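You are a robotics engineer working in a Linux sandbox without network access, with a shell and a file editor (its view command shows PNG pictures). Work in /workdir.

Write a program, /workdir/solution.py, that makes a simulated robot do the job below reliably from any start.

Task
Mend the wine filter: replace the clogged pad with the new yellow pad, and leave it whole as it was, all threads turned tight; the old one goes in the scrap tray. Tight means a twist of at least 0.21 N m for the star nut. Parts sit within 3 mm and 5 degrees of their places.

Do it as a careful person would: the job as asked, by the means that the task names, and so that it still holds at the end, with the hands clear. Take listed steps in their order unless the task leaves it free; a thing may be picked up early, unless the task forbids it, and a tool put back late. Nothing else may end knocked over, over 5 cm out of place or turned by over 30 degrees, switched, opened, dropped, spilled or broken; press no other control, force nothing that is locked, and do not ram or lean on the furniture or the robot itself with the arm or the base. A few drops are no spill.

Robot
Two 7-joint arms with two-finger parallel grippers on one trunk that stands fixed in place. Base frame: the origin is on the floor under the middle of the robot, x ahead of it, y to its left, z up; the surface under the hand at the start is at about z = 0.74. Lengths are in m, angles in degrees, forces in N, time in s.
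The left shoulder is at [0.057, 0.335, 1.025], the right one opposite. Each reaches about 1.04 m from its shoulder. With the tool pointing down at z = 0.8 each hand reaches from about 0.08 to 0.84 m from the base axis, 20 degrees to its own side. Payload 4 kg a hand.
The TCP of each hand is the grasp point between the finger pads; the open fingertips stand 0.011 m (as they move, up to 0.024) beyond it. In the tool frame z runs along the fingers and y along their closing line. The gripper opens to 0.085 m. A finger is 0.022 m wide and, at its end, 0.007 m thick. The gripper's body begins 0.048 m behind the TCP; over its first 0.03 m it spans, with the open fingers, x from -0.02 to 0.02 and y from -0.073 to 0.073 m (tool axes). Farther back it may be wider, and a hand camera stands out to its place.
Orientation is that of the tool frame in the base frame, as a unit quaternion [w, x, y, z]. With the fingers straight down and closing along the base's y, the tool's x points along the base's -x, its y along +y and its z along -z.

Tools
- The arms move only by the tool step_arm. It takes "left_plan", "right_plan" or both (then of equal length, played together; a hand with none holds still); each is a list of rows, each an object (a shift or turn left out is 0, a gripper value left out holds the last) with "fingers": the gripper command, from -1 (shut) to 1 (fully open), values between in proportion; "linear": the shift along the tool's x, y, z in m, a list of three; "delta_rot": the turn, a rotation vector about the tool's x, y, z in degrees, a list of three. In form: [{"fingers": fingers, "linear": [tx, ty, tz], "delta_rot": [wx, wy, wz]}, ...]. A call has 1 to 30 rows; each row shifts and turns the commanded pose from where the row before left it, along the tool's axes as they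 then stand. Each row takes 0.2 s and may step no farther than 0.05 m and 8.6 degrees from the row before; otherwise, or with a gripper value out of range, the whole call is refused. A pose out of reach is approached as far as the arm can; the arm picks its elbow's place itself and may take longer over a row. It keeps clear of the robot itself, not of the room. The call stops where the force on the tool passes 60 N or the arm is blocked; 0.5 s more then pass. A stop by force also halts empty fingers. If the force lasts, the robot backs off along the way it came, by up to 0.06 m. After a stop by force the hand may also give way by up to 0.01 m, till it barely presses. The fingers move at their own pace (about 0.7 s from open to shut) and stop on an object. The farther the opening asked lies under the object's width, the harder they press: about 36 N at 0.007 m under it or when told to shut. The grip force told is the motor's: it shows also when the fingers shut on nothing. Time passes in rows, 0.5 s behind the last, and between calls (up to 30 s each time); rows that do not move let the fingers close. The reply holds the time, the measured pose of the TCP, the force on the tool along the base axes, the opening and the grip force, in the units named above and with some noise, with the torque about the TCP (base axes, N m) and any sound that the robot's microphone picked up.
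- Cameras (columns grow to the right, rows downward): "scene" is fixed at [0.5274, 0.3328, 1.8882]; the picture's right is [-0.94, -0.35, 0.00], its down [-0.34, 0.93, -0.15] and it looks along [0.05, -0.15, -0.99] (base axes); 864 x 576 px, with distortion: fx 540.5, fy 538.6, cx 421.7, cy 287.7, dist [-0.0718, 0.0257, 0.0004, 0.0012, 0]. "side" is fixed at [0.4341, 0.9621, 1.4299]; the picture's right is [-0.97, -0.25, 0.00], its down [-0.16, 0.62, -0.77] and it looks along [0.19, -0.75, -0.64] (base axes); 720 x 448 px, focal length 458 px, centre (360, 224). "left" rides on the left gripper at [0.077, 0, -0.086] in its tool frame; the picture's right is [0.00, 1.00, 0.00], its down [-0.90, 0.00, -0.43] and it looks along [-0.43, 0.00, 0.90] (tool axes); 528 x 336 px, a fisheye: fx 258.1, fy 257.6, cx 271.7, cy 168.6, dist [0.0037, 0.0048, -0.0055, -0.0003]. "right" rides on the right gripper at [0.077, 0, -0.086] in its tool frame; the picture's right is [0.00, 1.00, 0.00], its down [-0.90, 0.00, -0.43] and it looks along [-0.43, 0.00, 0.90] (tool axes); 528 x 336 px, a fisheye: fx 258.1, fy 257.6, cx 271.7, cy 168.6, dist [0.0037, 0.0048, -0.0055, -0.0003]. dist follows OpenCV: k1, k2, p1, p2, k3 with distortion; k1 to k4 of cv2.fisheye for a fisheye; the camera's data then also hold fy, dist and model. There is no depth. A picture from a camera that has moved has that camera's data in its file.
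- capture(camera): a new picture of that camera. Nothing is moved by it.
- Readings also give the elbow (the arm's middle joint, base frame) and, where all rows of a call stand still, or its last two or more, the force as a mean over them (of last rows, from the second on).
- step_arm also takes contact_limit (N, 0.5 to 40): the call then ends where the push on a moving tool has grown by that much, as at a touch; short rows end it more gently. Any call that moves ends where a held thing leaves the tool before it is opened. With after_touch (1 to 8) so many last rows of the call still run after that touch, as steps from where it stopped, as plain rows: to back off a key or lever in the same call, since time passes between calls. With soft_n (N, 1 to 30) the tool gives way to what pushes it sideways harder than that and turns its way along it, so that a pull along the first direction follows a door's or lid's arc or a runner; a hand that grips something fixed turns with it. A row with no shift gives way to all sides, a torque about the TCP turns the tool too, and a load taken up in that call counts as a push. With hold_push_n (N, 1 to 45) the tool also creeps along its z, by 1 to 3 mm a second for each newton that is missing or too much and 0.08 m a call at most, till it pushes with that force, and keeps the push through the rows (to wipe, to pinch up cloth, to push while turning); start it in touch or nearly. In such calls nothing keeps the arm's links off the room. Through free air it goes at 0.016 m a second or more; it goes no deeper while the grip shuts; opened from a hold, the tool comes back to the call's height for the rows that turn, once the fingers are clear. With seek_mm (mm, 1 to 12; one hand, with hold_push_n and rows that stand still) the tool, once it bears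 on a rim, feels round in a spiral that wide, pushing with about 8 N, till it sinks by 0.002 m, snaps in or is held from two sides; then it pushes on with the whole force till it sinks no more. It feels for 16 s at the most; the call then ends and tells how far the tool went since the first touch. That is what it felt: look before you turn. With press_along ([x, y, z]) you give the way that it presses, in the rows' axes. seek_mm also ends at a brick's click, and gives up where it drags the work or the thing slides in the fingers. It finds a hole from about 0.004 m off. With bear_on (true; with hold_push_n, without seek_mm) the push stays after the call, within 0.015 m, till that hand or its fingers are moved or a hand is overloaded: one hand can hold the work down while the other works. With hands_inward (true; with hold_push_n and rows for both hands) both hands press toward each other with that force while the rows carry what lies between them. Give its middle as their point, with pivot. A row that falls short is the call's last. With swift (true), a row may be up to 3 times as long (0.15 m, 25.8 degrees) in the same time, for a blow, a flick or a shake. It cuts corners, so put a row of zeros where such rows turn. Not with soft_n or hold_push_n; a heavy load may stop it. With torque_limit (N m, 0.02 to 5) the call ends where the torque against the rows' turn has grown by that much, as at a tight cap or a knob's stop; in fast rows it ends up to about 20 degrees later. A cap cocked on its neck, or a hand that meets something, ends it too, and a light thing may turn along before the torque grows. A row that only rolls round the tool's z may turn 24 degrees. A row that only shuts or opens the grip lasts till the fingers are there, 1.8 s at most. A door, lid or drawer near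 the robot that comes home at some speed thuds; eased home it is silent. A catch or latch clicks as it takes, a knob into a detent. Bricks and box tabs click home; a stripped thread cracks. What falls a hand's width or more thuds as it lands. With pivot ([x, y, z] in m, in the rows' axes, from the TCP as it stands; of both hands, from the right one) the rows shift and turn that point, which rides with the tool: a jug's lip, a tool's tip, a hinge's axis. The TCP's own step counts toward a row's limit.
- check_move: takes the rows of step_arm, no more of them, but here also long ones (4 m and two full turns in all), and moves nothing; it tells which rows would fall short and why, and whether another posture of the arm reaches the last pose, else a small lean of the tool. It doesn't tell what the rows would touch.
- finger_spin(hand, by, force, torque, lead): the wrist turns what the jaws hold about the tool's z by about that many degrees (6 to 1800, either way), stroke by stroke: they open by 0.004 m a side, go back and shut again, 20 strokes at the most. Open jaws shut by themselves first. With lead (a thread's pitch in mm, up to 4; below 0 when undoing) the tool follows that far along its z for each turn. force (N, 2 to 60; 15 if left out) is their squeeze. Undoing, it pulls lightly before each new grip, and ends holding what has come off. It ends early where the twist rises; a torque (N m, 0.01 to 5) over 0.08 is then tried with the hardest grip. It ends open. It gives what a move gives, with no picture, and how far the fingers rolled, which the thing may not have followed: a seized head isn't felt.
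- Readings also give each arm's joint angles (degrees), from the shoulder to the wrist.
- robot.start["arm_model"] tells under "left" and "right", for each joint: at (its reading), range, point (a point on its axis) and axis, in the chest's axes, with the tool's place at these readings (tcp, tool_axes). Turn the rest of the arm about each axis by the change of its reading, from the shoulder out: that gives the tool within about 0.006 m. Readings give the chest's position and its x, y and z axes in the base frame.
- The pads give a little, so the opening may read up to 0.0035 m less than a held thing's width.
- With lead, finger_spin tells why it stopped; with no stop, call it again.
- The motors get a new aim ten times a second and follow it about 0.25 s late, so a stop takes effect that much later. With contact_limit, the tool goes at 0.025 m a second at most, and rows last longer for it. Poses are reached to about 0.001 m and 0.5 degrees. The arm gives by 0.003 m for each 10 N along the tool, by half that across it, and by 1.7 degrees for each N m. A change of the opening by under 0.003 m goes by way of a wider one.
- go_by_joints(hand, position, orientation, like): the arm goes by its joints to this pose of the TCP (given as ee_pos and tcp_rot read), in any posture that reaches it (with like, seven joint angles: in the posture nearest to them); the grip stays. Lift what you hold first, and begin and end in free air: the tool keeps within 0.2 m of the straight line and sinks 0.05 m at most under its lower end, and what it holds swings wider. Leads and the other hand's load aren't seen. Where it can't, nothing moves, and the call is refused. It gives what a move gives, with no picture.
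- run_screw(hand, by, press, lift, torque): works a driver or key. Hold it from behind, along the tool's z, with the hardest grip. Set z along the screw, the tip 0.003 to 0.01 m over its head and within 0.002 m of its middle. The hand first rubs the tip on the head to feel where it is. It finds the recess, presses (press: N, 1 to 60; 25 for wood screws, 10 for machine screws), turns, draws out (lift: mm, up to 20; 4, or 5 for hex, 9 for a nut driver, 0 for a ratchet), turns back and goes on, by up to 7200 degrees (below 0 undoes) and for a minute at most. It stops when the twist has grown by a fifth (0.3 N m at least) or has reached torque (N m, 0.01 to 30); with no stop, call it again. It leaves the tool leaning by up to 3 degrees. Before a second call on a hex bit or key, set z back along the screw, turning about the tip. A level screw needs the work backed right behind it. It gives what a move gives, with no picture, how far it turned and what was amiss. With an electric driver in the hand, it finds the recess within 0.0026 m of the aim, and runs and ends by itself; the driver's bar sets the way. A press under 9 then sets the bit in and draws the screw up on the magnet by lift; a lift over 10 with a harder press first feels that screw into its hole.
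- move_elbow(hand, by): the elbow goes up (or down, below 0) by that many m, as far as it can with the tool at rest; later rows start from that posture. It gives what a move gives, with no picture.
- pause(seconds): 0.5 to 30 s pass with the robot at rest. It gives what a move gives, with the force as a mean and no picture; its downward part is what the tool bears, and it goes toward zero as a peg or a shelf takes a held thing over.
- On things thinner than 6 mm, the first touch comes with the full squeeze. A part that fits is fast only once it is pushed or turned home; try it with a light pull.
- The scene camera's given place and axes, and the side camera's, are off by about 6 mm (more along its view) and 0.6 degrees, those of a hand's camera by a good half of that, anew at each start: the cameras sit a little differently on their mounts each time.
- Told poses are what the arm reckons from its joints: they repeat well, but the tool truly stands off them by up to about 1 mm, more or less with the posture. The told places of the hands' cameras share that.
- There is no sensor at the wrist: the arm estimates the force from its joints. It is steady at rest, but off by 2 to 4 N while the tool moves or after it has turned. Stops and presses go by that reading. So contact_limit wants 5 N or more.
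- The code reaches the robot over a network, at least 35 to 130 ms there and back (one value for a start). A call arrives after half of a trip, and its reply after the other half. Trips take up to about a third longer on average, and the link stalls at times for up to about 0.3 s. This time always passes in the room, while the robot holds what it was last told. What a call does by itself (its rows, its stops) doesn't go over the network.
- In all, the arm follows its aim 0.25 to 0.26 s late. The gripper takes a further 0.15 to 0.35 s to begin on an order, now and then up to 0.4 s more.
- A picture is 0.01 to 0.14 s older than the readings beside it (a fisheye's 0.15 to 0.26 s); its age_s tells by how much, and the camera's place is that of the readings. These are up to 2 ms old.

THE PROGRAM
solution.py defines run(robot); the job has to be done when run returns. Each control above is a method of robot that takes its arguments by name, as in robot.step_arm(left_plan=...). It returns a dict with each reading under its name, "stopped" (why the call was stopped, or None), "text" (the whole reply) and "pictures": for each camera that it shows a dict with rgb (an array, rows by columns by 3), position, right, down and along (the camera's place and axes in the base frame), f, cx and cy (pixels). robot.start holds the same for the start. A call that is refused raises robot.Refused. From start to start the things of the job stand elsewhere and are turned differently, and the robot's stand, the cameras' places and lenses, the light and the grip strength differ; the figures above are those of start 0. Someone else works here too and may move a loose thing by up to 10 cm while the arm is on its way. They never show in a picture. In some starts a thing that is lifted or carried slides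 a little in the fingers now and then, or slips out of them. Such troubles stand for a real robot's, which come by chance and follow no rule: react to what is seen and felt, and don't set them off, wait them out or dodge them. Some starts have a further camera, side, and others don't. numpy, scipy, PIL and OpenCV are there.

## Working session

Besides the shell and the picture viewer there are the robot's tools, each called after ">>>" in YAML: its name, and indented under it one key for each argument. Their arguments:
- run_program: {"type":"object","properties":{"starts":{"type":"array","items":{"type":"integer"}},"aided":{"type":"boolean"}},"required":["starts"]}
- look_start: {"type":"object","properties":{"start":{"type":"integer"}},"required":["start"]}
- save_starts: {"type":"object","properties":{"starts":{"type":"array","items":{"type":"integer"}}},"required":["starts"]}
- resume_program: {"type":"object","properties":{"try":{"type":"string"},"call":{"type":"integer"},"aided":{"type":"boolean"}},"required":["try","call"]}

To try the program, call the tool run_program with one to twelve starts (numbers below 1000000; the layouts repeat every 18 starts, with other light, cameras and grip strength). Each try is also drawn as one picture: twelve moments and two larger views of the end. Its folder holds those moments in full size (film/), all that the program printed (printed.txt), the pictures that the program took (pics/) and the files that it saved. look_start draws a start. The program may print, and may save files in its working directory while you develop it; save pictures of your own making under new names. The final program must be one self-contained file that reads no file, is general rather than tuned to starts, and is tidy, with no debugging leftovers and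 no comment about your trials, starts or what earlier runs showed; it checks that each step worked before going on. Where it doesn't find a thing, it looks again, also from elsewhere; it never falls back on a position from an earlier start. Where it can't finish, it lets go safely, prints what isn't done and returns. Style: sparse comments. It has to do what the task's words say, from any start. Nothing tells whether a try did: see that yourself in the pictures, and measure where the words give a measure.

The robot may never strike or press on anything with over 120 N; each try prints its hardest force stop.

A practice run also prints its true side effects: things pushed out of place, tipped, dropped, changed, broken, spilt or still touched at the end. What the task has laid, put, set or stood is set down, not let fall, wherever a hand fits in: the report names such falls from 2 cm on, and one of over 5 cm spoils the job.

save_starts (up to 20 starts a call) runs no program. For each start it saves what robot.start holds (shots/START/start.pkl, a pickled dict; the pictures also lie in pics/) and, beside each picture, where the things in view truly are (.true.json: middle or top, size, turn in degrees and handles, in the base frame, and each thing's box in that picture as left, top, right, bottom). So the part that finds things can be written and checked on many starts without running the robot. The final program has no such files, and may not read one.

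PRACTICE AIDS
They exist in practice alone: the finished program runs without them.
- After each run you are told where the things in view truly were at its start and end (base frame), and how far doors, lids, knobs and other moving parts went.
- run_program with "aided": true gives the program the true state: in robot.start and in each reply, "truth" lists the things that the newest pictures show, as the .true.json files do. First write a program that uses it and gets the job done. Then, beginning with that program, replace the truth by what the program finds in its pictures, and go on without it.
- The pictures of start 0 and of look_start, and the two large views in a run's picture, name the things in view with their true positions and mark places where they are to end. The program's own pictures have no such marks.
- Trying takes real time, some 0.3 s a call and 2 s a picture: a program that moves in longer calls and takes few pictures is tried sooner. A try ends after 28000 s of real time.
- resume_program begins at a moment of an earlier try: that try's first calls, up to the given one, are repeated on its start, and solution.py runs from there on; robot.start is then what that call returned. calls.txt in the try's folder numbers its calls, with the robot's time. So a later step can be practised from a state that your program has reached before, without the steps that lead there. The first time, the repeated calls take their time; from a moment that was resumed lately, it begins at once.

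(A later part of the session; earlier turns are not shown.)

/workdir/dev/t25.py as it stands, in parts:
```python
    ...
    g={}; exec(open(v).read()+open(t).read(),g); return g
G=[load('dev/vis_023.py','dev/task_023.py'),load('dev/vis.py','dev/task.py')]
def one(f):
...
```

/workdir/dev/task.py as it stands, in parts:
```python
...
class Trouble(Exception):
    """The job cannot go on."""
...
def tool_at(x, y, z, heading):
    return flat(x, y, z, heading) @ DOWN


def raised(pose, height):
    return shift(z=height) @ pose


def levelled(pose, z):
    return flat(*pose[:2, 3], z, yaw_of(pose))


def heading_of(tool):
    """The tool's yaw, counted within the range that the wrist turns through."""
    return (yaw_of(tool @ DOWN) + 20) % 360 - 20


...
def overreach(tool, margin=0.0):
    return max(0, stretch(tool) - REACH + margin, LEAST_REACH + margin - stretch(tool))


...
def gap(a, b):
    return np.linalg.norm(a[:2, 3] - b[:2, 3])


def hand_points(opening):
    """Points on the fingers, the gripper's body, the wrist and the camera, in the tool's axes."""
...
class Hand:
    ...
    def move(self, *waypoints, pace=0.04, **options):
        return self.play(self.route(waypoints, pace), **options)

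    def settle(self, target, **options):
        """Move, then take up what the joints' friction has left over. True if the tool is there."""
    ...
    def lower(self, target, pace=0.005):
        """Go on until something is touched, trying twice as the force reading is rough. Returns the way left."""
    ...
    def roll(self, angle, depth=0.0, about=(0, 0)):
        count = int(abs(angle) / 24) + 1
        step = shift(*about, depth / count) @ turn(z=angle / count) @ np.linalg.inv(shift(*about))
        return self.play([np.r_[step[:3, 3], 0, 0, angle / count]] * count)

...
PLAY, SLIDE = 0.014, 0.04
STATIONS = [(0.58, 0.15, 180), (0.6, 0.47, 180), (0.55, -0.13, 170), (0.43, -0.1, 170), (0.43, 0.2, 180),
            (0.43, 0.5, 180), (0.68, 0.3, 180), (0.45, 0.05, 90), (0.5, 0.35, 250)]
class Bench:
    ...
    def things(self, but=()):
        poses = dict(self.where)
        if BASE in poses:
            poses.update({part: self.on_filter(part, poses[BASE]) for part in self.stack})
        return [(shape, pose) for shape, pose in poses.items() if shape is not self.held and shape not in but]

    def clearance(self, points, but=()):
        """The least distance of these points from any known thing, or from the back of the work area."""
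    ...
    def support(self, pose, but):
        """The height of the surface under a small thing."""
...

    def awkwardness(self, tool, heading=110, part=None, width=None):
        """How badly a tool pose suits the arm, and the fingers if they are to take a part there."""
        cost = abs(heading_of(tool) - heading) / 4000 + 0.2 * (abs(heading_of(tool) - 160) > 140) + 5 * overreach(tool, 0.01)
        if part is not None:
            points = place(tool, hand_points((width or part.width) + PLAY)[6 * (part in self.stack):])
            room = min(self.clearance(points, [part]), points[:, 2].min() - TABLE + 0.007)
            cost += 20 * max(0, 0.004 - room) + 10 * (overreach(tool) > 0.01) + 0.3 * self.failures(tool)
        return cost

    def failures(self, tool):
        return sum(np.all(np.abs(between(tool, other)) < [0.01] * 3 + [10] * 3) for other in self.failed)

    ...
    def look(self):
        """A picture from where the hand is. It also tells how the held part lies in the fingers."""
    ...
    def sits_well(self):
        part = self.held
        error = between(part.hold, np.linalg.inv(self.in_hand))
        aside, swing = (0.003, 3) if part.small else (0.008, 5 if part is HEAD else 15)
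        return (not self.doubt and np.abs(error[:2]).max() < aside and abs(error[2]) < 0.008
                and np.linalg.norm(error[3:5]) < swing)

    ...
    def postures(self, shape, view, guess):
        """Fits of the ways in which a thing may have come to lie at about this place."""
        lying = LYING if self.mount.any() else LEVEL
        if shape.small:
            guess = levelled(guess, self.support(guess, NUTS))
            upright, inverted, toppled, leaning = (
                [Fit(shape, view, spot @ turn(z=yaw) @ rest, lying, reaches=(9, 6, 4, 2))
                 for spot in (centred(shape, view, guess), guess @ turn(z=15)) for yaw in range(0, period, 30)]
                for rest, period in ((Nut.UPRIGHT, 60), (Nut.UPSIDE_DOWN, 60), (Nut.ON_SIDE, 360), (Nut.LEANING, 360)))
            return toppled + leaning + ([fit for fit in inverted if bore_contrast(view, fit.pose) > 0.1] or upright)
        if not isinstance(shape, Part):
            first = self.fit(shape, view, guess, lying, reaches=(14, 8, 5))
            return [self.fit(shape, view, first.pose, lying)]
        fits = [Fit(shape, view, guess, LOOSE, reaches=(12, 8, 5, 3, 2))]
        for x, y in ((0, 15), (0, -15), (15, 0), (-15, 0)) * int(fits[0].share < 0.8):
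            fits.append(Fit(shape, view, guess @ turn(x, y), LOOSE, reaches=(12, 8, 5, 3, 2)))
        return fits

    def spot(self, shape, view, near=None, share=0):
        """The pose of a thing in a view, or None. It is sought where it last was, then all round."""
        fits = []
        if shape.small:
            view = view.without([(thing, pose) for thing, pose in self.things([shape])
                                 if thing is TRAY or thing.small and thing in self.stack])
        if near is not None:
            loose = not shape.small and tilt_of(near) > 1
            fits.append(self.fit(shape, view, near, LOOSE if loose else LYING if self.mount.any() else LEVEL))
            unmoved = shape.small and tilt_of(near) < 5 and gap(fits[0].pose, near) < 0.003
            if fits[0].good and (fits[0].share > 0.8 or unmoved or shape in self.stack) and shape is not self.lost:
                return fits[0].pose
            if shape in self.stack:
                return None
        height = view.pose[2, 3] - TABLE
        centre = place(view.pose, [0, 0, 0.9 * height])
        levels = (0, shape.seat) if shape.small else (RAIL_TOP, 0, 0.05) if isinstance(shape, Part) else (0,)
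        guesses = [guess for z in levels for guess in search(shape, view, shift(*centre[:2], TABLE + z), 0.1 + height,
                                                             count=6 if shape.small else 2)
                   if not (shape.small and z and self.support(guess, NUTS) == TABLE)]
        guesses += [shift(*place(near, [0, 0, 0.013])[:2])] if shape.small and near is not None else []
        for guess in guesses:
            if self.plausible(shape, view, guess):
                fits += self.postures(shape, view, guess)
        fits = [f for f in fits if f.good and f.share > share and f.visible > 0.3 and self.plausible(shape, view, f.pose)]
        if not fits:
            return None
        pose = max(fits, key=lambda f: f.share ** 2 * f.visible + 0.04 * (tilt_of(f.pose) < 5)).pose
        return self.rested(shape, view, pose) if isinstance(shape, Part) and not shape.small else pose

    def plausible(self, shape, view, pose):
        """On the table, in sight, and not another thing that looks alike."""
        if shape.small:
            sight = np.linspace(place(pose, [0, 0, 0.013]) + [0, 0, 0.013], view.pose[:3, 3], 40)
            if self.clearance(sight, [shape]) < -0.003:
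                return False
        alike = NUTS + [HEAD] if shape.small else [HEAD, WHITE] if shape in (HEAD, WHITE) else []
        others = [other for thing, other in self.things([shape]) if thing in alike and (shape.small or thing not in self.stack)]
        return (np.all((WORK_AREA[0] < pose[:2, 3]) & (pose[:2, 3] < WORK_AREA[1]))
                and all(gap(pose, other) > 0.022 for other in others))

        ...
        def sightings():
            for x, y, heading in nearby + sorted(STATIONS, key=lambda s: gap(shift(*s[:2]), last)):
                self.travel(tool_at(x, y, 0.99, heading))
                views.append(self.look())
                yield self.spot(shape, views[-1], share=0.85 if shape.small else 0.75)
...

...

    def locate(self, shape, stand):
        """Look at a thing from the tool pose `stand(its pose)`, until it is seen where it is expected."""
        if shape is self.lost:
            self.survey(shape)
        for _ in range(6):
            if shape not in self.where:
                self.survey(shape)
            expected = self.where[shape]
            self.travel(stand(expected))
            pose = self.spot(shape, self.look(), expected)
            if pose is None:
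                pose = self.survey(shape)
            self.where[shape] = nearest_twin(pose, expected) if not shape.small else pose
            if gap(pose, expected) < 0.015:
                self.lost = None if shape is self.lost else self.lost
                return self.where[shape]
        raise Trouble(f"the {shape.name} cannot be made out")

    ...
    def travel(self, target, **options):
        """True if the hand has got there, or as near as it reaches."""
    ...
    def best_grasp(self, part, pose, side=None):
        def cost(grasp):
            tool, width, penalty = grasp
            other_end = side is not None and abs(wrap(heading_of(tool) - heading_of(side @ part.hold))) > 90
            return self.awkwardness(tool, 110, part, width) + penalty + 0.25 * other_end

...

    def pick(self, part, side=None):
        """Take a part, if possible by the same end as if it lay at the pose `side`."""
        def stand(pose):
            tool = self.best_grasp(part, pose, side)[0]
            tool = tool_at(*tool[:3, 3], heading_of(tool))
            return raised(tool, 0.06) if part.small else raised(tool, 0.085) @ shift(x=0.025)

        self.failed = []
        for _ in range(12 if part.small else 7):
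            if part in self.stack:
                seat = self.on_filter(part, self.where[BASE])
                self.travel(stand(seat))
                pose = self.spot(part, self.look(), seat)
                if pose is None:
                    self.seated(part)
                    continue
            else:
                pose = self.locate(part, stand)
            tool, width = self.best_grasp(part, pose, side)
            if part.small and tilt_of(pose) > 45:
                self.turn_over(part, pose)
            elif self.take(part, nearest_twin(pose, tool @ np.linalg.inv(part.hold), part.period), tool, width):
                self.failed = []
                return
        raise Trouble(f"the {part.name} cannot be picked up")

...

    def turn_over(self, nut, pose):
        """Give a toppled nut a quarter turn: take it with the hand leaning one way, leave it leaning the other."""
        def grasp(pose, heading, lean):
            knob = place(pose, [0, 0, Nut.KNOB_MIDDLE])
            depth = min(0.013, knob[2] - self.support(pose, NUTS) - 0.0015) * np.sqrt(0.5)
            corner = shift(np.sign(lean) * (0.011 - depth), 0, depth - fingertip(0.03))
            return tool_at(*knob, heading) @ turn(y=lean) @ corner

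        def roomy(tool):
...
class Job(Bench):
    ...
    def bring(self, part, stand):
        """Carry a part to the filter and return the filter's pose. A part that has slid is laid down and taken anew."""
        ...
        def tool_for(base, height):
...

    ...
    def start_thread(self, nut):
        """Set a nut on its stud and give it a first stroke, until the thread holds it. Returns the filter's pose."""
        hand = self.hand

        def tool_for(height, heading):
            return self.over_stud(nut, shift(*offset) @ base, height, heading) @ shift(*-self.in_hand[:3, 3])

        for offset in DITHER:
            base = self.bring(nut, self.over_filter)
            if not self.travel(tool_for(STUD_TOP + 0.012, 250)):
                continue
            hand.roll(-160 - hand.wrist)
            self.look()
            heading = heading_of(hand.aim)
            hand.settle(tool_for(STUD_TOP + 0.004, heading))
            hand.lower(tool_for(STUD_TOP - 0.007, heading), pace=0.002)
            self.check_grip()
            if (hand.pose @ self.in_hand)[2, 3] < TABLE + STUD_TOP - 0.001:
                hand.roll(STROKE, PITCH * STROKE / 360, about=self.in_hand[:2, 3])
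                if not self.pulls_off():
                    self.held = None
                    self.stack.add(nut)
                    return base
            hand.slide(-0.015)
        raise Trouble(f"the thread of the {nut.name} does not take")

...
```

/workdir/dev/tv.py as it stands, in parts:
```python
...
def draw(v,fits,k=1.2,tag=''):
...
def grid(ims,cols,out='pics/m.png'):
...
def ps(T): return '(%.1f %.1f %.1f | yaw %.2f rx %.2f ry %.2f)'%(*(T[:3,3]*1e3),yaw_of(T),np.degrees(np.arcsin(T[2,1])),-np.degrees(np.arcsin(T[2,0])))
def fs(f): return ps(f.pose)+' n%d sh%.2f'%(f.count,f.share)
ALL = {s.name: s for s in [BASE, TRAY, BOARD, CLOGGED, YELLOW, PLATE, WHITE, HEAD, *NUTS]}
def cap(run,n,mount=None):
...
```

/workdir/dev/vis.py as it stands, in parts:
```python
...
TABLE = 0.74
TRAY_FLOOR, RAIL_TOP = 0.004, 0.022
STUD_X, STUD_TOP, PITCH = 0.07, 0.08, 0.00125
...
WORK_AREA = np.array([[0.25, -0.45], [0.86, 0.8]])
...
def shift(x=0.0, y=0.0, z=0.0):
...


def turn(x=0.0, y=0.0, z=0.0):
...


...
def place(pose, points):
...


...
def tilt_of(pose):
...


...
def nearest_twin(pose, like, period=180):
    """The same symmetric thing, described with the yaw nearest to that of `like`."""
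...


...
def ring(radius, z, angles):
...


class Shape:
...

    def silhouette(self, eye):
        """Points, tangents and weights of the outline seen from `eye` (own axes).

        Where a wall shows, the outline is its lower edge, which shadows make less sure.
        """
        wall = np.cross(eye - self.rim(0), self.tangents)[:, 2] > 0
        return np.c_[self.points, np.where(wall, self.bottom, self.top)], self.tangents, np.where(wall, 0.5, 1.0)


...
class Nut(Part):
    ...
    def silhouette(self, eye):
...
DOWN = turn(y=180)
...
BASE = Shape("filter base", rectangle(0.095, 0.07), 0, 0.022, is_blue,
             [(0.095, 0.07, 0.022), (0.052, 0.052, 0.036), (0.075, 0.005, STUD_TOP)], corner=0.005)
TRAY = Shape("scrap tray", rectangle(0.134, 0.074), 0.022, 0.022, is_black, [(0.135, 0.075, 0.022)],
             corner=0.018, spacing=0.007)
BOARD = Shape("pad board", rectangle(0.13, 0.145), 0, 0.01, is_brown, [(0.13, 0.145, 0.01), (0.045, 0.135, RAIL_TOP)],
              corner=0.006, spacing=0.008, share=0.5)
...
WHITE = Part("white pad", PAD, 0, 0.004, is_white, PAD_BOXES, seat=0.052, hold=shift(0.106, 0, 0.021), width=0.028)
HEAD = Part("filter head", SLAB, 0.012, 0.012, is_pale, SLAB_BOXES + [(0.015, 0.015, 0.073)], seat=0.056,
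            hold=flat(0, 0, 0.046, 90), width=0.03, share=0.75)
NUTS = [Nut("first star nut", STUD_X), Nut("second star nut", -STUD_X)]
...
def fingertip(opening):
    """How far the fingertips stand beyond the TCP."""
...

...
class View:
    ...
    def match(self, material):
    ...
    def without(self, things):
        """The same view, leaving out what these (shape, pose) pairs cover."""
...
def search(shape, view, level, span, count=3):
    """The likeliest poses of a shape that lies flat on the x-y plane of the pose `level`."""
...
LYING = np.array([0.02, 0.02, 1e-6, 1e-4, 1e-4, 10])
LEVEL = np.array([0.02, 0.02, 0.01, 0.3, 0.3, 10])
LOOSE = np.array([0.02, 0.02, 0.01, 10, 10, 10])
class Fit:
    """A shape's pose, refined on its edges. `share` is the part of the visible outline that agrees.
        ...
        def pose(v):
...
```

```bash
cd /workdir; ls runs/028_start203 | head; tail -n 22 runs/028_start203/calls.txt | cut -c1-420
```

```text
calls.txt
film
film.png
pics
printed.txt
solution.py
412 753.5 s step_arm
413 754.5 s pause
414 754.6 s capture
415 757.1 s step_arm
416 758.2 s pause
417 758.3 s capture
418 763.9 s step_arm
419 765.5 s step_arm
420 766.6 s pause
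421 766.7 s capture
422 767.7 s step_arm
423 769.8 s step_arm
424 776.5 s step_arm
425 778.3 s step_arm
426 779.4 s pause
427 779.5 s capture
428 781.7 s step_arm
429 782.9 s step_arm
430 784.1 s step_arm
431 785.3 s step_arm
432 786.7 s step_arm
433 789.5 s step_arm
```

```bash
cd /workdir; cat > solution.py <<'E'
def run(robot):
    for lin in ([0.0005,0,0],[0.0009,0,0],[0.00099,0,0],[0.00101,0,0],[0.0008,0.0008,0],[0.0015,0,0],[0.002,0,0],[0.003,0,0],[0,0,0.0009],[0,0,0.0015],[0,0,0.003],[0,0,0.006],[0,0,0.02],[0.0009,0,0.0009]):
        try:
            robot.step_arm(left_plan=[{"linear":lin,"delta_rot":[0,0,-23.5]},{"linear":[-v for v in lin],"delta_rot":[0,0,23.5]}])
            print(lin,'ok')
        except robot.Refused as e:
            print(lin,'refused',e)
E
```

```text
(no output)
```

>>> run_program:
  starts: [0]
  aided: true

```text
start 0: the program ran to its end; ended at 11 s after 14 calls; force stops 0; side effects: none; picture: runs/029_start0/film.png
truly, at the start (base frame, m): filter base middle [0.699, 0.195, 0.78], turned -96.0 degrees; yellow pad middle [0.582, 0.49, 0.764], turned -87.0 degrees; red filter plate middle [0.713, 0.193, 0.786], turned -96.0 degrees; white pad middle [0.713, 0.193, 0.794], turned -96.0 degrees; filter head middle [0.713, 0.193, 0.832], turned -96.0 degrees; star nut middle [0.719, 0.263, 0.821], turned -96.0 degrees; star nut middle [0.706, 0.124, 0.821], turned -96.0 degrees; clogged pad middle [0.713, 0.193, 0.778], turned -96.0 degrees; scrap top [0.624, -0.158, 0.744], turned -98.0 degrees; scrap tray middle [0.624, -0.158, 0.751], turned -98.0 degrees
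truly, at the end (base frame, m): filter base middle [0.699, 0.195, 0.78], turned -96.0 degrees; yellow pad middle [0.582, 0.49, 0.764], turned -87.0 degrees; red filter plate middle [0.713, 0.193, 0.786], turned -96.0 degrees; white pad middle [0.713, 0.193, 0.794], turned -96.0 degrees; filter head middle [0.713, 0.193, 0.832], turned -96.0 degrees; star nut middle [0.719, 0.263, 0.821], turned -96.0 degrees; star nut middle [0.706, 0.124, 0.821], turned -96.0 degrees; clogged pad middle [0.713, 0.193, 0.778], turned -96.0 degrees; scrap top [0.624, -0.158, 0.744], turned -98.0 degrees; scrap tray middle [0.624, -0.158, 0.751], turned -98.0 degrees
[0.0005, 0, 0] ok
[0.0009, 0, 0] ok
[0.00099, 0, 0] ok
[0.00101, 0, 0] ok
[0.0008, 0.0008, 0] ok
[0.0015, 0, 0] ok
[0.002, 0, 0] refused row 1 steps farther than a row can; nothing moved
[0.003, 0, 0] refused row 1 steps farther than a row can; nothing moved
[0, 0, 0.0009] ok
[0, 0, 0.0015] ok
[0, 0, 0.003] refused row 1 steps farther than a row can; nothing moved
[0, 0, 0.006] refused row 1 steps farther than a row can; nothing moved
[0, 0, 0.02] refused row 1 steps farther than a row can; nothing moved
[0.0009, 0, 0.0009] ok
```

```bash
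cd /workdir; cp dev/fallback_028.py solution.py; cat dev/t21.py | head -40
```

```text
from tv import *
import glob
exec(open('dev/task.py').read())
def pic(f):
    p=json.load(open(f[:-3]+'json')); p['rgb']=cv2.imread(f)[:,:,::-1]; return p
ON=None
def on_tool():
    global ON
    if ON is None: ON=start(0)[1]
    return ON
def views(run,mount=np.zeros(6),opening=0.085):
    fs_=sorted(glob.glob(f'runs/{run}/pics/*_left.png'))
    first=View(pic(fs_[0]),on_tool(),mount,0.085)
    return first,fs_[1:]
if __name__=='__main__':
    first,F=views('023_start102')
    j=Job.__new__(Job); j.mount=np.zeros(6); j.where={}; j.stack={CLOGGED, PLATE, WHITE, HEAD, *NUTS}; j.held=j.lost=None
    b=j.spot(BASE,first); print(ps(b))
    V=[View(pic(f),on_tool(),np.zeros(6),0.085,first.table_tint) for f in F[:5]]
    b=j.spot(BASE,V[0],b); print(ps(b))
    base=levelled(b,TABLE)
    fits=[j.fit(BASE,v,base,LEVEL) for v in V[1:]]
    for f in fits: print(fs(f))
    m,b,sc=calibrate(V[1:],[f.pose for f in fits]); print(m*[1e3,1e3,1e3,1,1,1],ps(b),sc)
    hs=[Fit(HEAD,v,b@shift(z=HEAD.seat)) for v in V[1:]]
    for f in hs: print(fs(f))
    grid([draw(v,[(BASE,f),(HEAD,h)],k=1.5) for v,f,h in zip(V[1:],fits,hs)],2)
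```

```bash
cd /workdir; ls runs/028_start203/pics | grep png | tail -7; python3 - <<'E'
import cv2,glob,numpy as np
F=sorted(glob.glob('runs/028_start203/pics/*_left.png'))[-6:]
ims=[]
for f in F:
    im=cv2.imread(f)[90:300,150:390]; im=cv2.resize(im,None,fx=2.4,fy=2.4,interpolation=cv2.INTER_CUBIC); cv2.putText(im,f[-12:],(5,20),0,0.7,(255,0,0),2); ims.append(im)
cv2.imwrite('pics/m.png',np.vstack([np.hstack(ims[:3]),np.hstack(ims[3:])]))
E
```

```text
448_left.png
451_left.png
458_left.png
466_left.png
469_left.png
473_left.png
481_left.png
```

View /workdir/pics/m.png

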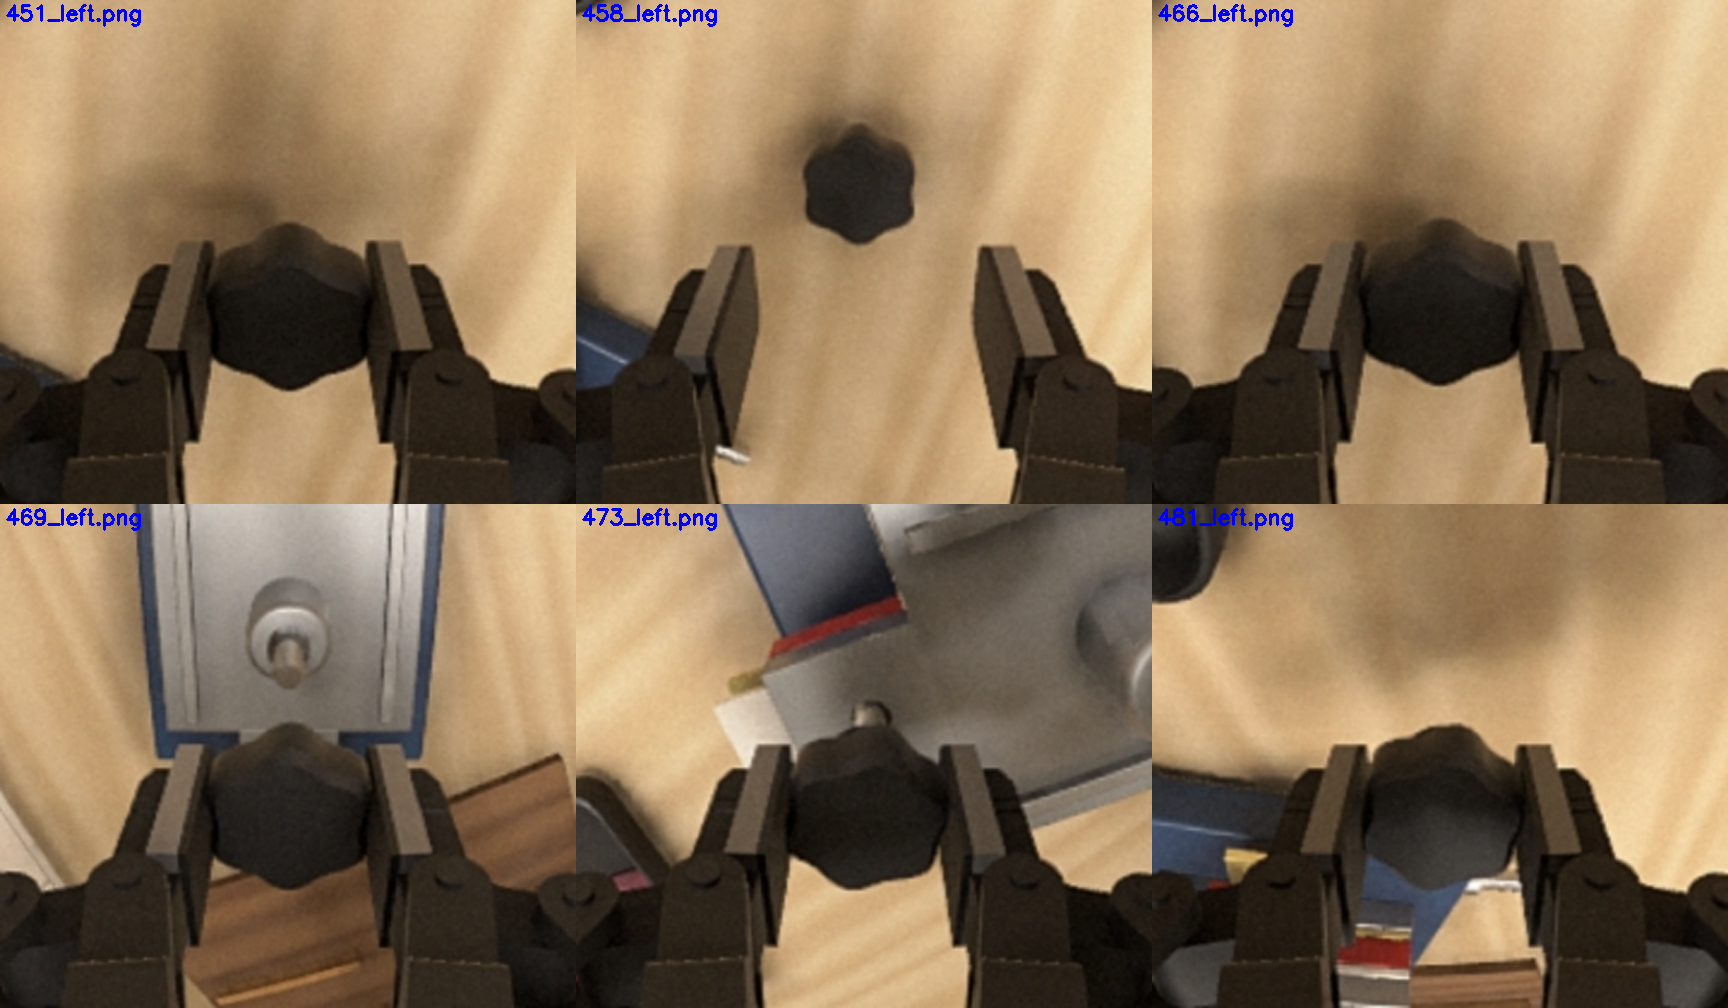

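```bash
cd /workdir; python3 - <<'E'
s=open('dev/task.py').read()
old='''        count = int(abs(angle) / 24) + 1
        step = shift(*about, depth / count)'''
new='''        way = np.hypot(depth, np.radians(angle) * np.hypot(*about))
        count = int(max(abs(angle) / 24, way / 0.0015)) + 1
        step = shift(*about, depth / count)'''
assert old in s; s=s.replace(old,new)
old='''            base = self.bring(nut, self.over_filter)
            if not self.travel(tool_for(STUD_TOP + 0.012, 250)):
                continue
            hand.roll(-160 - hand.wrist)
            self.look()
'''
new='''            base = self.bring(nut, self.over_filter)
            sat_well = self.sits_well()
            if not self.travel(tool_for(STUD_TOP + 0.012, 250)):
                continue
            hand.roll(-160 - hand.wrist)
            self.look()
            if sat_well and not self.sits_well():
                continue
'''
assert old in s; s=s.replace(old,new)
open('dev/task.py','w').write(s)
E
cat dev/t19.py | head -20
cat > dev/t31.py <<'E'
import sys; sys.path.insert(0,'dev')
from tv import *
exec(open('dev/task.py').read())
def job(v):
    st=v.st; j=Job.__new__(Job); j.mount=st['mount']; j.where={ALL[k]:x for k,x in st['where'].items()}; j.stack={ALL[k] for k in st['stack']}; j.held=ALL.get(st['held']); j.lost=ALL.get(st['lost']); j.failed=[]; return j
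if __name__=='__main__':
  ims=[]
  for n in (72,75):
    v=cap('027_start107',n); j=job(v); nut=NUTS[0]
    h=v.pose[2,3]-TABLE; c=place(v.pose,[0,0,0.9*h])
    for z in (0,0.022,0.068):
        print(n,z,[ps(g)[:22]+str(j.plausible(nut,v,g)) for g in search(nut,v,shift(*c[:2],TABLE+z),0.1+h,count=6)])
    g=shift(0.508,0.212,0.762)
    F=j.postures(nut,v,g); F.sort(key=lambda f:-f.share)
    for f in F[:4]: print('  ',fs(f),f.good,j.plausible(nut,v,f.pose))
    f2=max([Fit(nut,v,g@turn(z=a),[0.02,0.02,0.003,12,12,10],reaches=(9,6,4,3,2)) for a in (0,30)],key=lambda f:f.share); print('  loose',fs(f2))
    ims+= [draw(v,[(nut,f2)],k=1.8), cv2.resize(cv2.cvtColor((v.match(is_knob)*255).astype(np.uint8),cv2.COLOR_GRAY2BGR),None,fx=1.8,fy=1.8)]
  grid(ims,2)
E
python3 dev/t31.py
```

```text
from tv import *
exec(open('dev/task.py').read())
def job(v):
    st=v.st; j=Job.__new__(Job); j.mount=st['mount']; j.where={ALL[k]:p for k,p in st['where'].items()}; j.stack={ALL[k] for k in st['stack']}
    j.held=ALL.get(st['held']); j.lost=ALL.get(st['lost']); j.in_hand=st['in_hand']; j.failed=[]; j.doubt=0; return j
if __name__=='__main__':
  N=NUTS[1]
  for n in (531,534):
    v=cap('021_start4',n); j=job(v); near=j.where[N]
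    height = v.pose[2, 3] - TABLE; centre = place(v.pose, [0, 0, 0.9 * height])
    for g in search(N,v,shift(*centre[:2],TABLE),0.1+height,count=6):
        F=sorted(j.postures(N,v,g),key=lambda f:-f.share)
        print(n,ps(g),[(place(f.pose,[0,0,.013])*1e3,round(tilt_of(f.pose)),round(f.share,2),f.count) for f in F[:3]])
72 0 ['(522.5 117.0 740.0 | yFalse', '(911.5 -8.0 740.0 | yaFalse', '(579.5 191.0 740.0 | yTrue', '(505.5 40.0 740.0 | yaFalse', '(903.5 0.0 740.0 | yawFalse', '(810.5 222.0 740.0 | yTrue']
72 0.022 ['(524.5 126.0 762.0 | yFalse', '(508.5 51.0 762.0 | yaFalse', '(578.5 198.0 762.0 | yTrue', '(789.5 189.0 762.0 | yTrue', '(885.5 13.0 762.0 | yaFalse', '(509.5 57.0 762.0 | yaFalse']
72 0.068 ['(529.5 147.0 808.0 | yFalse', '(769.5 20.0 808.0 | yaTrue', '(516.5 85.0 808.0 | yaFalse', '(754.5 218.0 808.0 | yTrue', '(513.5 227.0 808.0 | yTrue', '(752.5 211.0 808.0 | yTrue']
   (504.2 213.1 762.0 | yaw 25.42 rx -0.00 ry 0.00) n51 sh0.88 True True
   (504.2 213.1 762.0 | yaw 24.42 rx -0.00 ry 0.00) n51 sh0.88 True True
   (504.2 213.0 762.0 | yaw 21.61 rx -0.00 ry 0.00) n49 sh0.84 True True
   (509.0 196.5 770.0 | yaw 162.12 rx 26.95 ry 51.71) n43 sh0.73 True True
  loose (505.3 209.9 763.2 | yaw 25.00 rx -9.80 ry 2.69) n47 sh0.81
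75 0 ['(530.2 127.6 740.0 | yFalse', '(512.2 49.6 740.0 | yaFalse', '(475.2 65.6 740.0 | yaTrue', '(512.2 224.6 740.0 | yTrue', '(516.2 30.6 740.0 | yaFalse', '(510.2 29.6 740.0 | yaFalse']
75 0.022 ['(529.2 132.6 762.0 | yFalse', '(511.2 58.6 762.0 | yaFalse', '(514.2 43.6 762.0 | yaFalse', '(510.2 221.6 762.0 | yTrue', '(508.2 44.6 762.0 | yaFalse', '(503.2 215.6 762.0 | yTrue']
75 0.068 ['(510.2 71.6 808.0 | yaFalse', '(511.2 77.6 808.0 | yaFalse', '(507.2 210.6 808.0 | yTrue', '(508.2 216.6 808.0 | yTrue', '(497.2 -0.4 808.0 | yaTrue', '(511.2 65.6 808.0 | yaFalse']
   (513.2 202.4 770.0 | yaw 176.85 rx 26.95 ry 51.71) n45 sh0.75 True True
   (514.3 203.7 770.0 | yaw -175.76 rx 26.95 ry 51.71) n45 sh0.75 True True
   (514.8 224.1 770.0 | yaw -77.80 rx 26.95 ry 51.71) n41 sh0.69 True True
   (504.9 213.3 762.0 | yaw 22.40 rx 0.00 ry -0.00) n33 sh0.69 True True
  loose (490.3 219.9 759.6 | yaw 36.28 rx 27.49 ry 33.22) n41 sh0.72
```

View /workdir/pics/m.png

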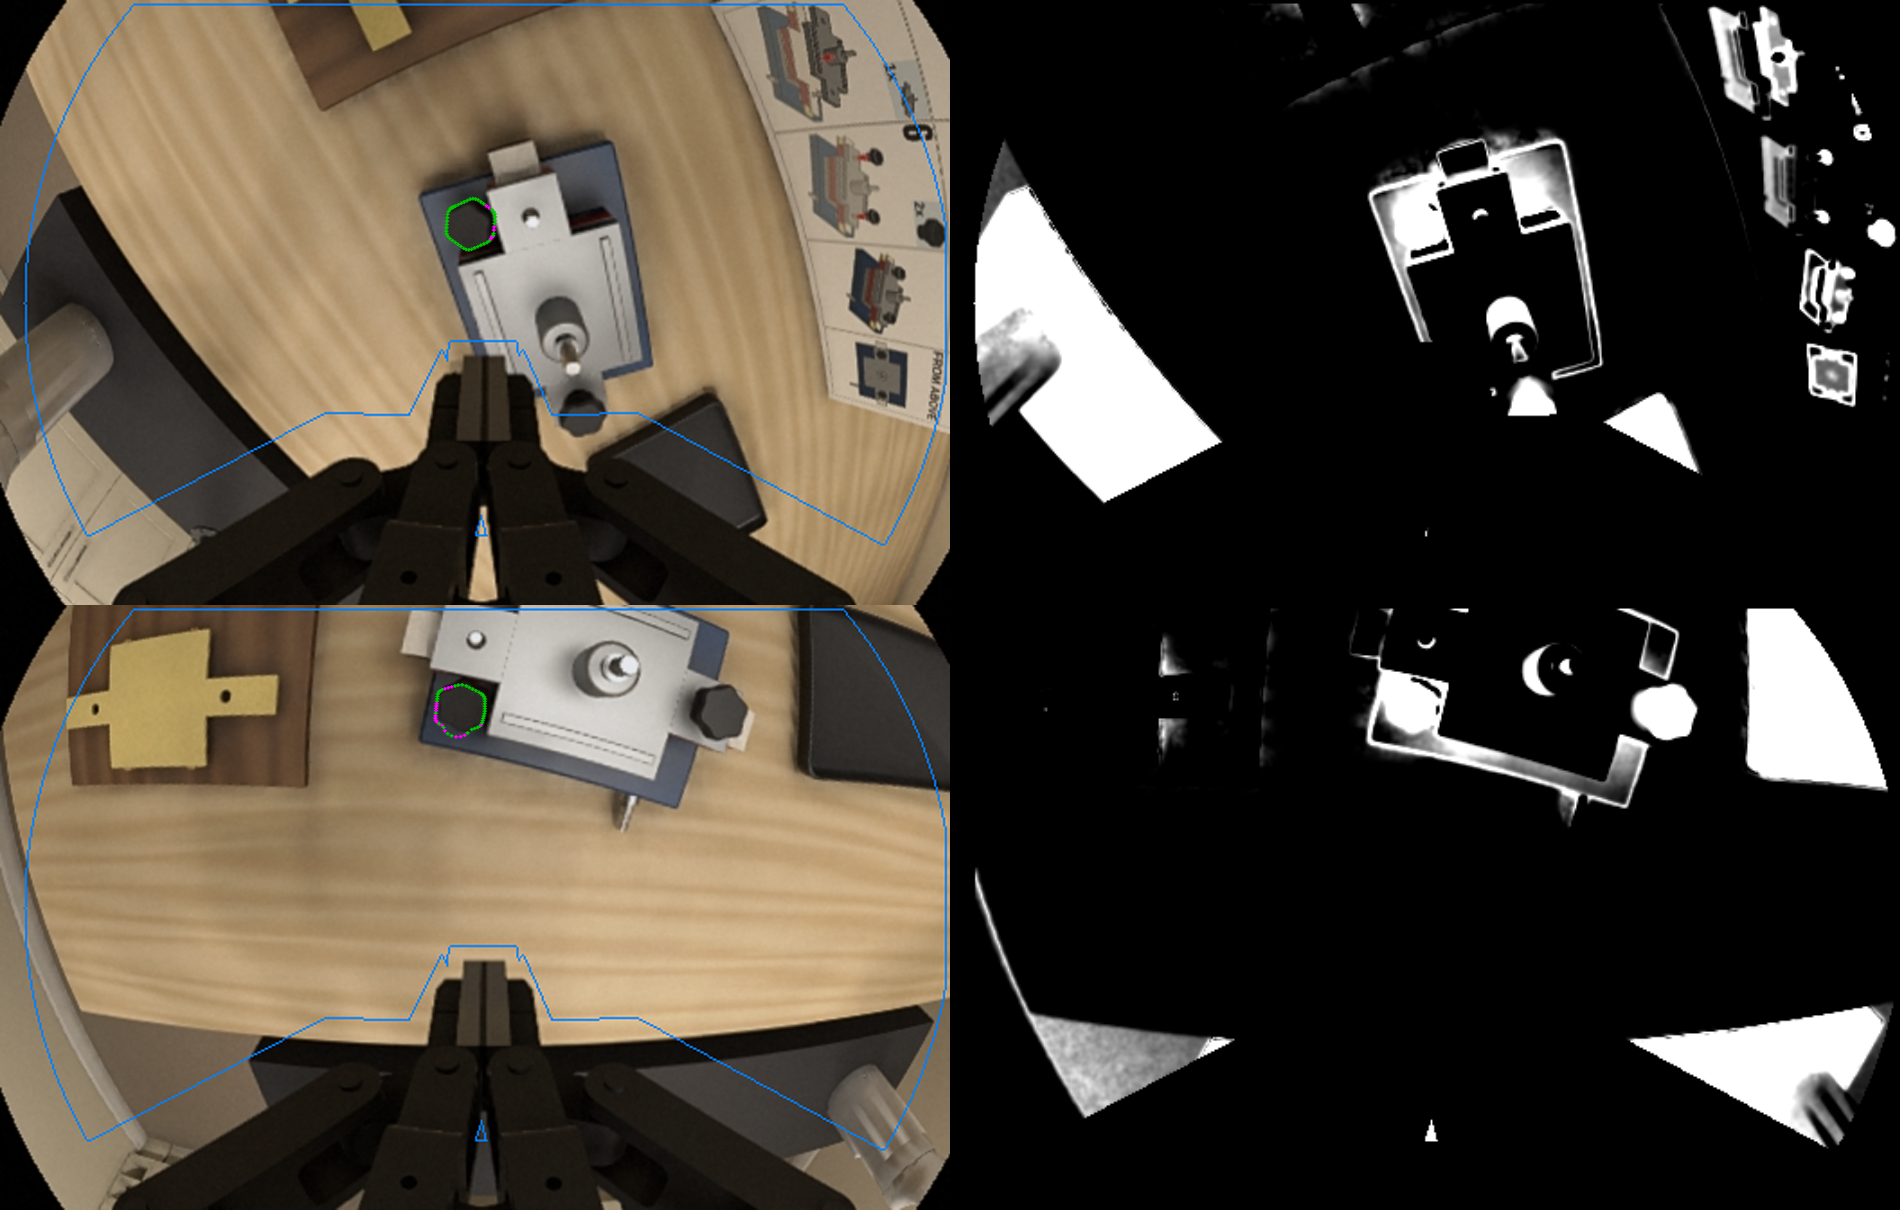

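```bash
cd /workdir; python3 - <<'E'
s=open('dev/task.py').read()
def rep(old,new):
    global s
    assert s.count(old)==1,(s.count(old),old); s=s.replace(old,new)
rep('''        cost = abs(heading_of(tool) - heading) / 4000 + 0.2 * (abs(heading_of(tool) - 160) > 140) + 5 * overreach(tool, 0.01)
        if part is not None:
            points = place(tool, hand_points((width or part.width) + PLAY)[6 * (part in self.stack):])
            room = min(self.clearance(points, [part]), points[:, 2].min() - TABLE + 0.007)
            cost += 20 * max(0, 0.004 - room) + 10 * (overreach(tool) > 0.01) + 0.3 * self.failures(tool)
        return cost
''','''        cost = abs(heading_of(tool) - heading) / 4000 + 0.2 * (abs(heading_of(tool) - 160) > 140)
        cost += 5 * overreach(tool, 0.01)
        if part is not None:
            room = self.room(tool, part, part.width + PLAY if opening is None else opening)
            cost += 20 * max(0, 0.004 - room) + 10 * (overreach(tool) > 0.01) + 0.3 * self.failures(tool)
        return cost
''')
rep('''    def awkwardness(self, tool, heading=110, part=None, width=None):''','''    def room(self, tool, part, opening):
        """How far the hand stays from everything else when it reaches for a part."""
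        points = place(tool, hand_points(opening)[6 * (part in self.stack):])
        return min(self.clearance(points, [part]), points[:, 2].min() - TABLE + 0.007)

    def awkwardness(self, tool, heading=110, part=None, opening=None):''')
rep('''self.awkwardness(tool, 110, part, width) + penalty''','''self.awkwardness(tool, 110, part, width + PLAY) + penalty''')
rep('''        guesses += [shift(*place(near, [0, 0, 0.013])[:2])] if shape.small and near is not None else []
''','''        if shape.small:
            # A nut stands out too little in the shaded corners of the base for the search to find it there.
            guesses += [self.where[BASE] @ shift(x, y, BASE.top) for x in (0.072, -0.072) for y in (0.04, -0.04)]
            guesses += [] if near is None else [shift(*place(near, [0, 0, 0.013])[:2])]
''')
rep('''            if self.clearance(sight, [shape]) < -0.003:
                return False
''','''            if self.clearance(sight, [shape]) < -0.003 or pose[0, 3] > self.where[BASE][0, 3] + 0.2:
                return False
''')
rep('''            if part.small and tilt_of(pose) > 45:
                self.turn_over(part, pose)
''','''            if part.small and (self.room(tool, part, width + PLAY) < -0.001 or self.headroom(part, pose) < -0.004):
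                self.drag_clear(part, pose)
            elif part.small and tilt_of(pose) > 45:
                self.turn_over(part, pose)
''')
rep('''    def turn_over(self, nut, pose):''','''    def headroom(self, nut, pose):
        """How far a nut's top is from the things beside it; below zero where they overhang it."""
        body = place(pose, nut.bodies[0])
        return self.clearance(np.c_[body[:, :2], np.full(len(body), body[:, 2].max())], [nut])

    def drag_clear(self, nut, pose):
        """Draw a nut out of a tight place under the shut fingertips."""
        hand = self.hand
        way = max(ring(0.02, 0, np.arange(0, 360, 15)), key=lambda way: self.headroom(nut, shift(*way) @ pose))
        body = place(pose, np.vstack(nut.bodies))
        tools = [tool_at(*(body.mean(axis=0) + share * way)[:2], body[:, 2].max() + fingertip(0), heading)
                 for share in (0.1, 0.35, 0.6) for heading in range(30, 290, 15)]
        tool = min(tools, key=lambda tool: self.awkwardness(tool, 110, nut, 0) + gap(tool, pose))
        above = raised(tool, TABLE + STUD_TOP + fingertip(0) - min(tool[2, 3], TABLE + STUD_TOP))
        if self.travel(above, opening=0) and hand.settle(above):
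            hand.lower(raised(tool, -0.004), pace=0.003)
            hand.move(shift(*way) @ hand.aim, pace=0.003, contact_limit=12)
            hand.move(raised(hand.aim, above[2, 3] - hand.aim[2, 3]))
        self.lost = nut

    def turn_over(self, nut, pose):''')
open('dev/task.py','w').write(s)
E
cat > dev/t32.py <<'E'
# lost-nut searches over the recorded views: what spot() finds against the truth
import sys,re,glob; sys.path.insert(0,'dev')
from t31 import *
from multiprocessing import Pool
def one(a):
    run,n,name=a; v=cap(run,n); j=job(v); nut=ALL[name]
    if not v.truth or j.held or BASE not in j.where: return
    j.where.pop(nut,None); j.lost=nut
    p=j.spot(nut,v,share=0.7)
    if p is None: return run,n,None,None,None
    c=place(p,[0,0,0.013]); T=[t for t in v.truth if t['name']=='star nut']
    d=min([np.linalg.norm(np.array(t['centre'])-c) for t in T] or [1])
    f=Fit(nut,v,p,reaches=(2,2,2))
    return run,n,d,f.share,place(np.linalg.inv(j.where[BASE]),c)
if __name__=='__main__':
    A=[]
    for d in sorted(glob.glob('runs/027_*')):
        L=open(d+'/log.txt').read().split('\n')
        for a,b in zip(L,L[1:]):
            m=re.match(r'\s+spot (\w+ star nut) .* exp False',b); k=re.match(r'\s+#(\d+) capture',a)
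            if m and k: A.append((d[5:],int(k[1]),m[1]))
    print(len(A))
    with Pool(8) as P: R=[r for r in P.map(one,A) if r]
    print('none',sum(r[2] is None for r in R),'right',sum(r[2] is not None and r[2]<0.012 for r in R))
    for r in R:
        if r[2] is not None and (r[2]>=0.012 or r[0].endswith('107')): print(r[0],r[1],'err %.0f sh %.2f'%(r[2]*1e3,r[3]),r[4]*1e3)
E
nproc; time python3 dev/t32.py
```

```text
2
88
none 23 right 54
027_start106 265 err 26 sh 0.90 [-102.37   17.84   35.49]
027_start106 274 err 186 sh 0.68 [ 68.12 -34.15  35.49]
027_start106 280 err 144 sh 0.75 [13.55 -2.07 82.5 ]
027_start106 314 err 30 sh 0.65 [-95.95  19.31  36.5 ]
027_start106 323 err 188 sh 0.70 [ 70.28 -36.18  35.49]
027_start106 329 err 144 sh 0.75 [14.07 -2.86 82.5 ]
027_start107 72 err 6 sh 0.86 [68.64 39.61 35.  ]
027_start107 75 err 6 sh 0.83 [71.47 39.58 35.  ]
027_start107 81 err 5 sh 0.87 [64.93 37.45 36.5 ]
027_start107 91 err 53 sh 0.85 [-66.18  26.75  35.49]
027_start107 97 err 20 sh 0.82 [85.98 43.7  35.49]
027_start107 106 err 6 sh 0.71 [71.16 39.51 35.  ]
027_start107 109 err 8 sh 0.80 [62.84 39.89 35.49]
027_start20 390 err 25 sh 0.94 [ 98.32 -36.22  14.5 ]
027_start48 507 err 49 sh 0.69 [ 57.71 -25.98  36.5 ]
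027_start56 123 err 247 sh 0.69 [-76.44 -32.54  36.5 ]
real	4m0.361s
user	7m45.140s
sys	0m8.155s
```

```bash
cd /workdir; python3 - <<'E'
s=open('dev/task.py').read()
a=s.index('    def spot(self, shape, view, near=None, share=0):'); b=s.index('    def locate(self, shape, stand):')
s=s[:a]+'''    def sightings(self, shape, view, near=None):
        """The fits of a thing in a view. It is sought where it last was, then all round."""
        fits = []
        if shape.small:
            view = view.without([(thing, pose) for thing, pose in self.things([shape])
                                 if thing is TRAY or thing.small and thing in self.stack])
        if near is not None:
            loose = not shape.small and tilt_of(near) > 1
            fit = self.fit(shape, view, near, LOOSE if loose else LYING if self.mount.any() else LEVEL)
            unmoved = shape.small and tilt_of(near) < 5 and gap(fit.pose, near) < 0.003
            if shape in self.stack or fit.good and (fit.share > 0.8 or unmoved) and shape is not self.lost:
                return [fit] if fit.good else []
            fits.append(fit)
        height = view.pose[2, 3] - TABLE
        centre = place(view.pose, [0, 0, 0.9 * height])
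        guesses = []
        for z in (0, shape.seat) if shape.small else (RAIL_TOP, 0, 0.05) if isinstance(shape, Part) else (0,):
            found = search(shape, view, shift(*centre[:2], TABLE + z), 0.1 + height, count=6 if shape.small else 2)
            guesses += [guess for guess in found if not (shape.small and z and self.support(guess, NUTS) == TABLE)]
        if shape.small:
            # In the shaded corners of the base a nut stands out too little for the search.
            guesses += [self.where[BASE] @ shift(x, y, BASE.top) for x in (0.072, -0.072) for y in (0.04, -0.04)]
            guesses += [] if near is None else [shift(*shape.middle(near)[:2])]
        for guess in guesses:
            if self.plausible(shape, view, guess):
                fits += self.postures(shape, view, guess)
        return [fit for fit in fits if fit.good and fit.visible > 0.3 and self.plausible(shape, view, fit.pose)]

    def plausible(self, shape, view, pose):
        """On the table, in sight, and not another thing that looks alike."""
        if shape.small:
            sight = np.linspace(shape.middle(pose) + [0, 0, 0.013], view.pose[:3, 3], 40)
            if self.clearance(sight, [shape]) < -0.003 or pose[0, 3] > self.where[BASE][0, 3] + 0.2:
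                return False
        alike = NUTS + [HEAD] if shape.small else {HEAD, WHITE} - self.stack if shape in (HEAD, WHITE) else []
        return (np.all((WORK_AREA[0] < pose[:2, 3]) & (pose[:2, 3] < WORK_AREA[1]))
                and all(gap(pose, other) > 0.022 for thing, other in self.things([shape]) if thing in alike))

    @staticmethod
    def best_of(shape, fits):
        """The pose of the best fit; for a part that lies flat, put on the surface that bears it."""
        fit = max(fits, key=lambda fit: fit.share ** 2 * fit.visible + 0.04 * (tilt_of(fit.pose) < 5))
        if isinstance(shape, Part) and not shape.small and tilt_of(fit.pose) < 4:
            heights = TABLE + np.array([0, TRAY_FLOOR, BOARD.top, RAIL_TOP])
            height = heights[np.abs(heights - fit.pose[2, 3]).argmin()]
            rested = Fit(shape, fit.edges.view, levelled(fit.pose, height))
            if abs(height - fit.pose[2, 3]) < 0.006 and rested.good:
                return rested.pose
        return fit.pose

    def spot(self, shape, view, near=None):
        fits = self.sightings(shape, view, near)
        return self.best_of(shape, fits) if fits else None

    def survey(self, shape):
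        """Look round the table for a thing. Where no match is beyond doubt, take the one that most views bear out."""
        def sure(fit):
            return fit.share > 0.85 and gap(fit.pose, self.where[BASE]) > 0.12 if shape.small else fit.share > 0.75

        def close_to(fit, others):
            return [other for other in others
                    if np.linalg.norm(shape.middle(other.pose) - shape.middle(fit.pose)) < 0.012]

        def backing(fit):
            return sum(max((other.share ** 6 for other in close_to(fit, others)), default=0) for others in seen)

        last = self.where.pop(shape, shift(0.58, 0.15))
        nearby = [(np.clip(last[0, 3], 0.4, 0.68), last[1, 3], np.clip(heading_of(self.hand.aim), 60, 240))]
        seen = []
        for x, y, heading in nearby + sorted(STATIONS, key=lambda station: gap(shift(*station[:2]), last)):
            self.travel(tool_at(x, y, 0.99, heading))
            seen.append(self.sightings(shape, self.look()))
            fits = list(filter(sure, seen[-1]))
            if fits:
                break
        else:
            fits = sum(seen, [])
            if not fits:
                raise Trouble(f"the {shape.name} cannot be found")
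            fits = close_to(max(fits, key=backing), fits)
        pose = self.best_of(shape, fits)
        self.where[shape] = pose if shape.small else nearest_twin(pose, last)
        return self.where[shape]

'''+s[b:]
open('dev/task.py','w').write(s)
s=open('dev/vis.py').read()
old='''    def silhouette(self, eye):
        """Points, tangents'''
assert s.count(old)==1
s=s.replace(old,'''    def middle(self, pose):
        return place(pose, [0, 0, self.top / 2])

'''+old)
open('dev/vis.py','w').write(s)
E
cat > dev/t33.py <<'E'
import sys,re,glob; sys.path.insert(0,'dev')
from t31 import *
def survey(run,name,ns):
    V=[cap(run,n) for n in ns]; j=job(V[0]); nut=ALL[name]; j.lost=nut; j.where[nut]=shift(.5,.1)
    it=iter(V); j.travel=lambda t:None; j.look=lambda:next(it); j.hand=type('H',(),{'aim':DOWN})
    global STATIONS
    import t31; t31.STATIONS[:]=[(0.5,0,0)]*(len(ns)-1)
    t=time.time(); p=j.survey(nut); print(run,ps(p),nut.middle(p)*1e3,[t['centre'] for t in V[0].truth if t['name']=='star nut'],time.time()-t)
    tool,w=j.best_grasp(nut,p); print(' room',j.room(tool,nut,w+PLAY),'head',j.headroom(nut,p))
    class H:
        aim=DOWN
        def settle(s,t): print('settle',ps(t@DOWN)); s.aim=t; return True
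        def lower(s,t,**k): print('lower',ps(t@DOWN),j.room(t,nut,0)); s.aim=t
        def move(s,t,**k): print('move',ps(t@DOWN)); s.aim=t
    j.hand=H(); j.travel=lambda t,**k:True; j.drag_clear(nut,p)
survey('027_start107','first star nut',[72,75,78,81,88,91,94,97,100,103])
import subprocess
L=open('runs/027_start106/log.txt').read().split('\n'); A=[int(re.match(r'\s+#(\d+)',a)[1]) for a,b in zip(L,L[1:]) if 'spot second star nut' in b and 'exp False' in b]; print(A)
survey('027_start106','second star nut',A[8:18])
E
python3 dev/t33.py
```

```text
027_start107 (504.2 213.1 762.0 | yaw 84.75 rx 0.00 ry 0.00) [504.18 213.13 775.  ] [[0.508, 0.212, 0.779], [0.511, 0.069, 0.821]] 41.22065234184265
 room -0.006463687452372996 head 0.0008715617131758654
settle (503.2 214.9 844.0 | yaw 105.00 rx 0.00 ry -0.00)
lower (503.2 214.9 808.0 | yaw 105.00 rx 0.00 ry -0.00) 0.004143666511426829
move (493.2 232.2 808.0 | yaw 105.00 rx 0.00 ry -0.00)
move (493.2 232.2 844.0 | yaw 105.00 rx 0.00 ry -0.00)Traceback (most recent call last):
  File "/workdir/dev/t33.py", line 18, in <module>
    L=open('runs/027_start106/log.txt').read().split('\n'); A=[int(re.match(r'\s+#(\d+)',a)[1]) for a,b in zip(L,L[1:]) if 'spot second star nut' in b and 'exp False' in b]; print(A)
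                                                                   ~~~~~~~~~~~~~~~~~~~~~~~~^^^
TypeError: 'NoneType' object is not subscriptable
```

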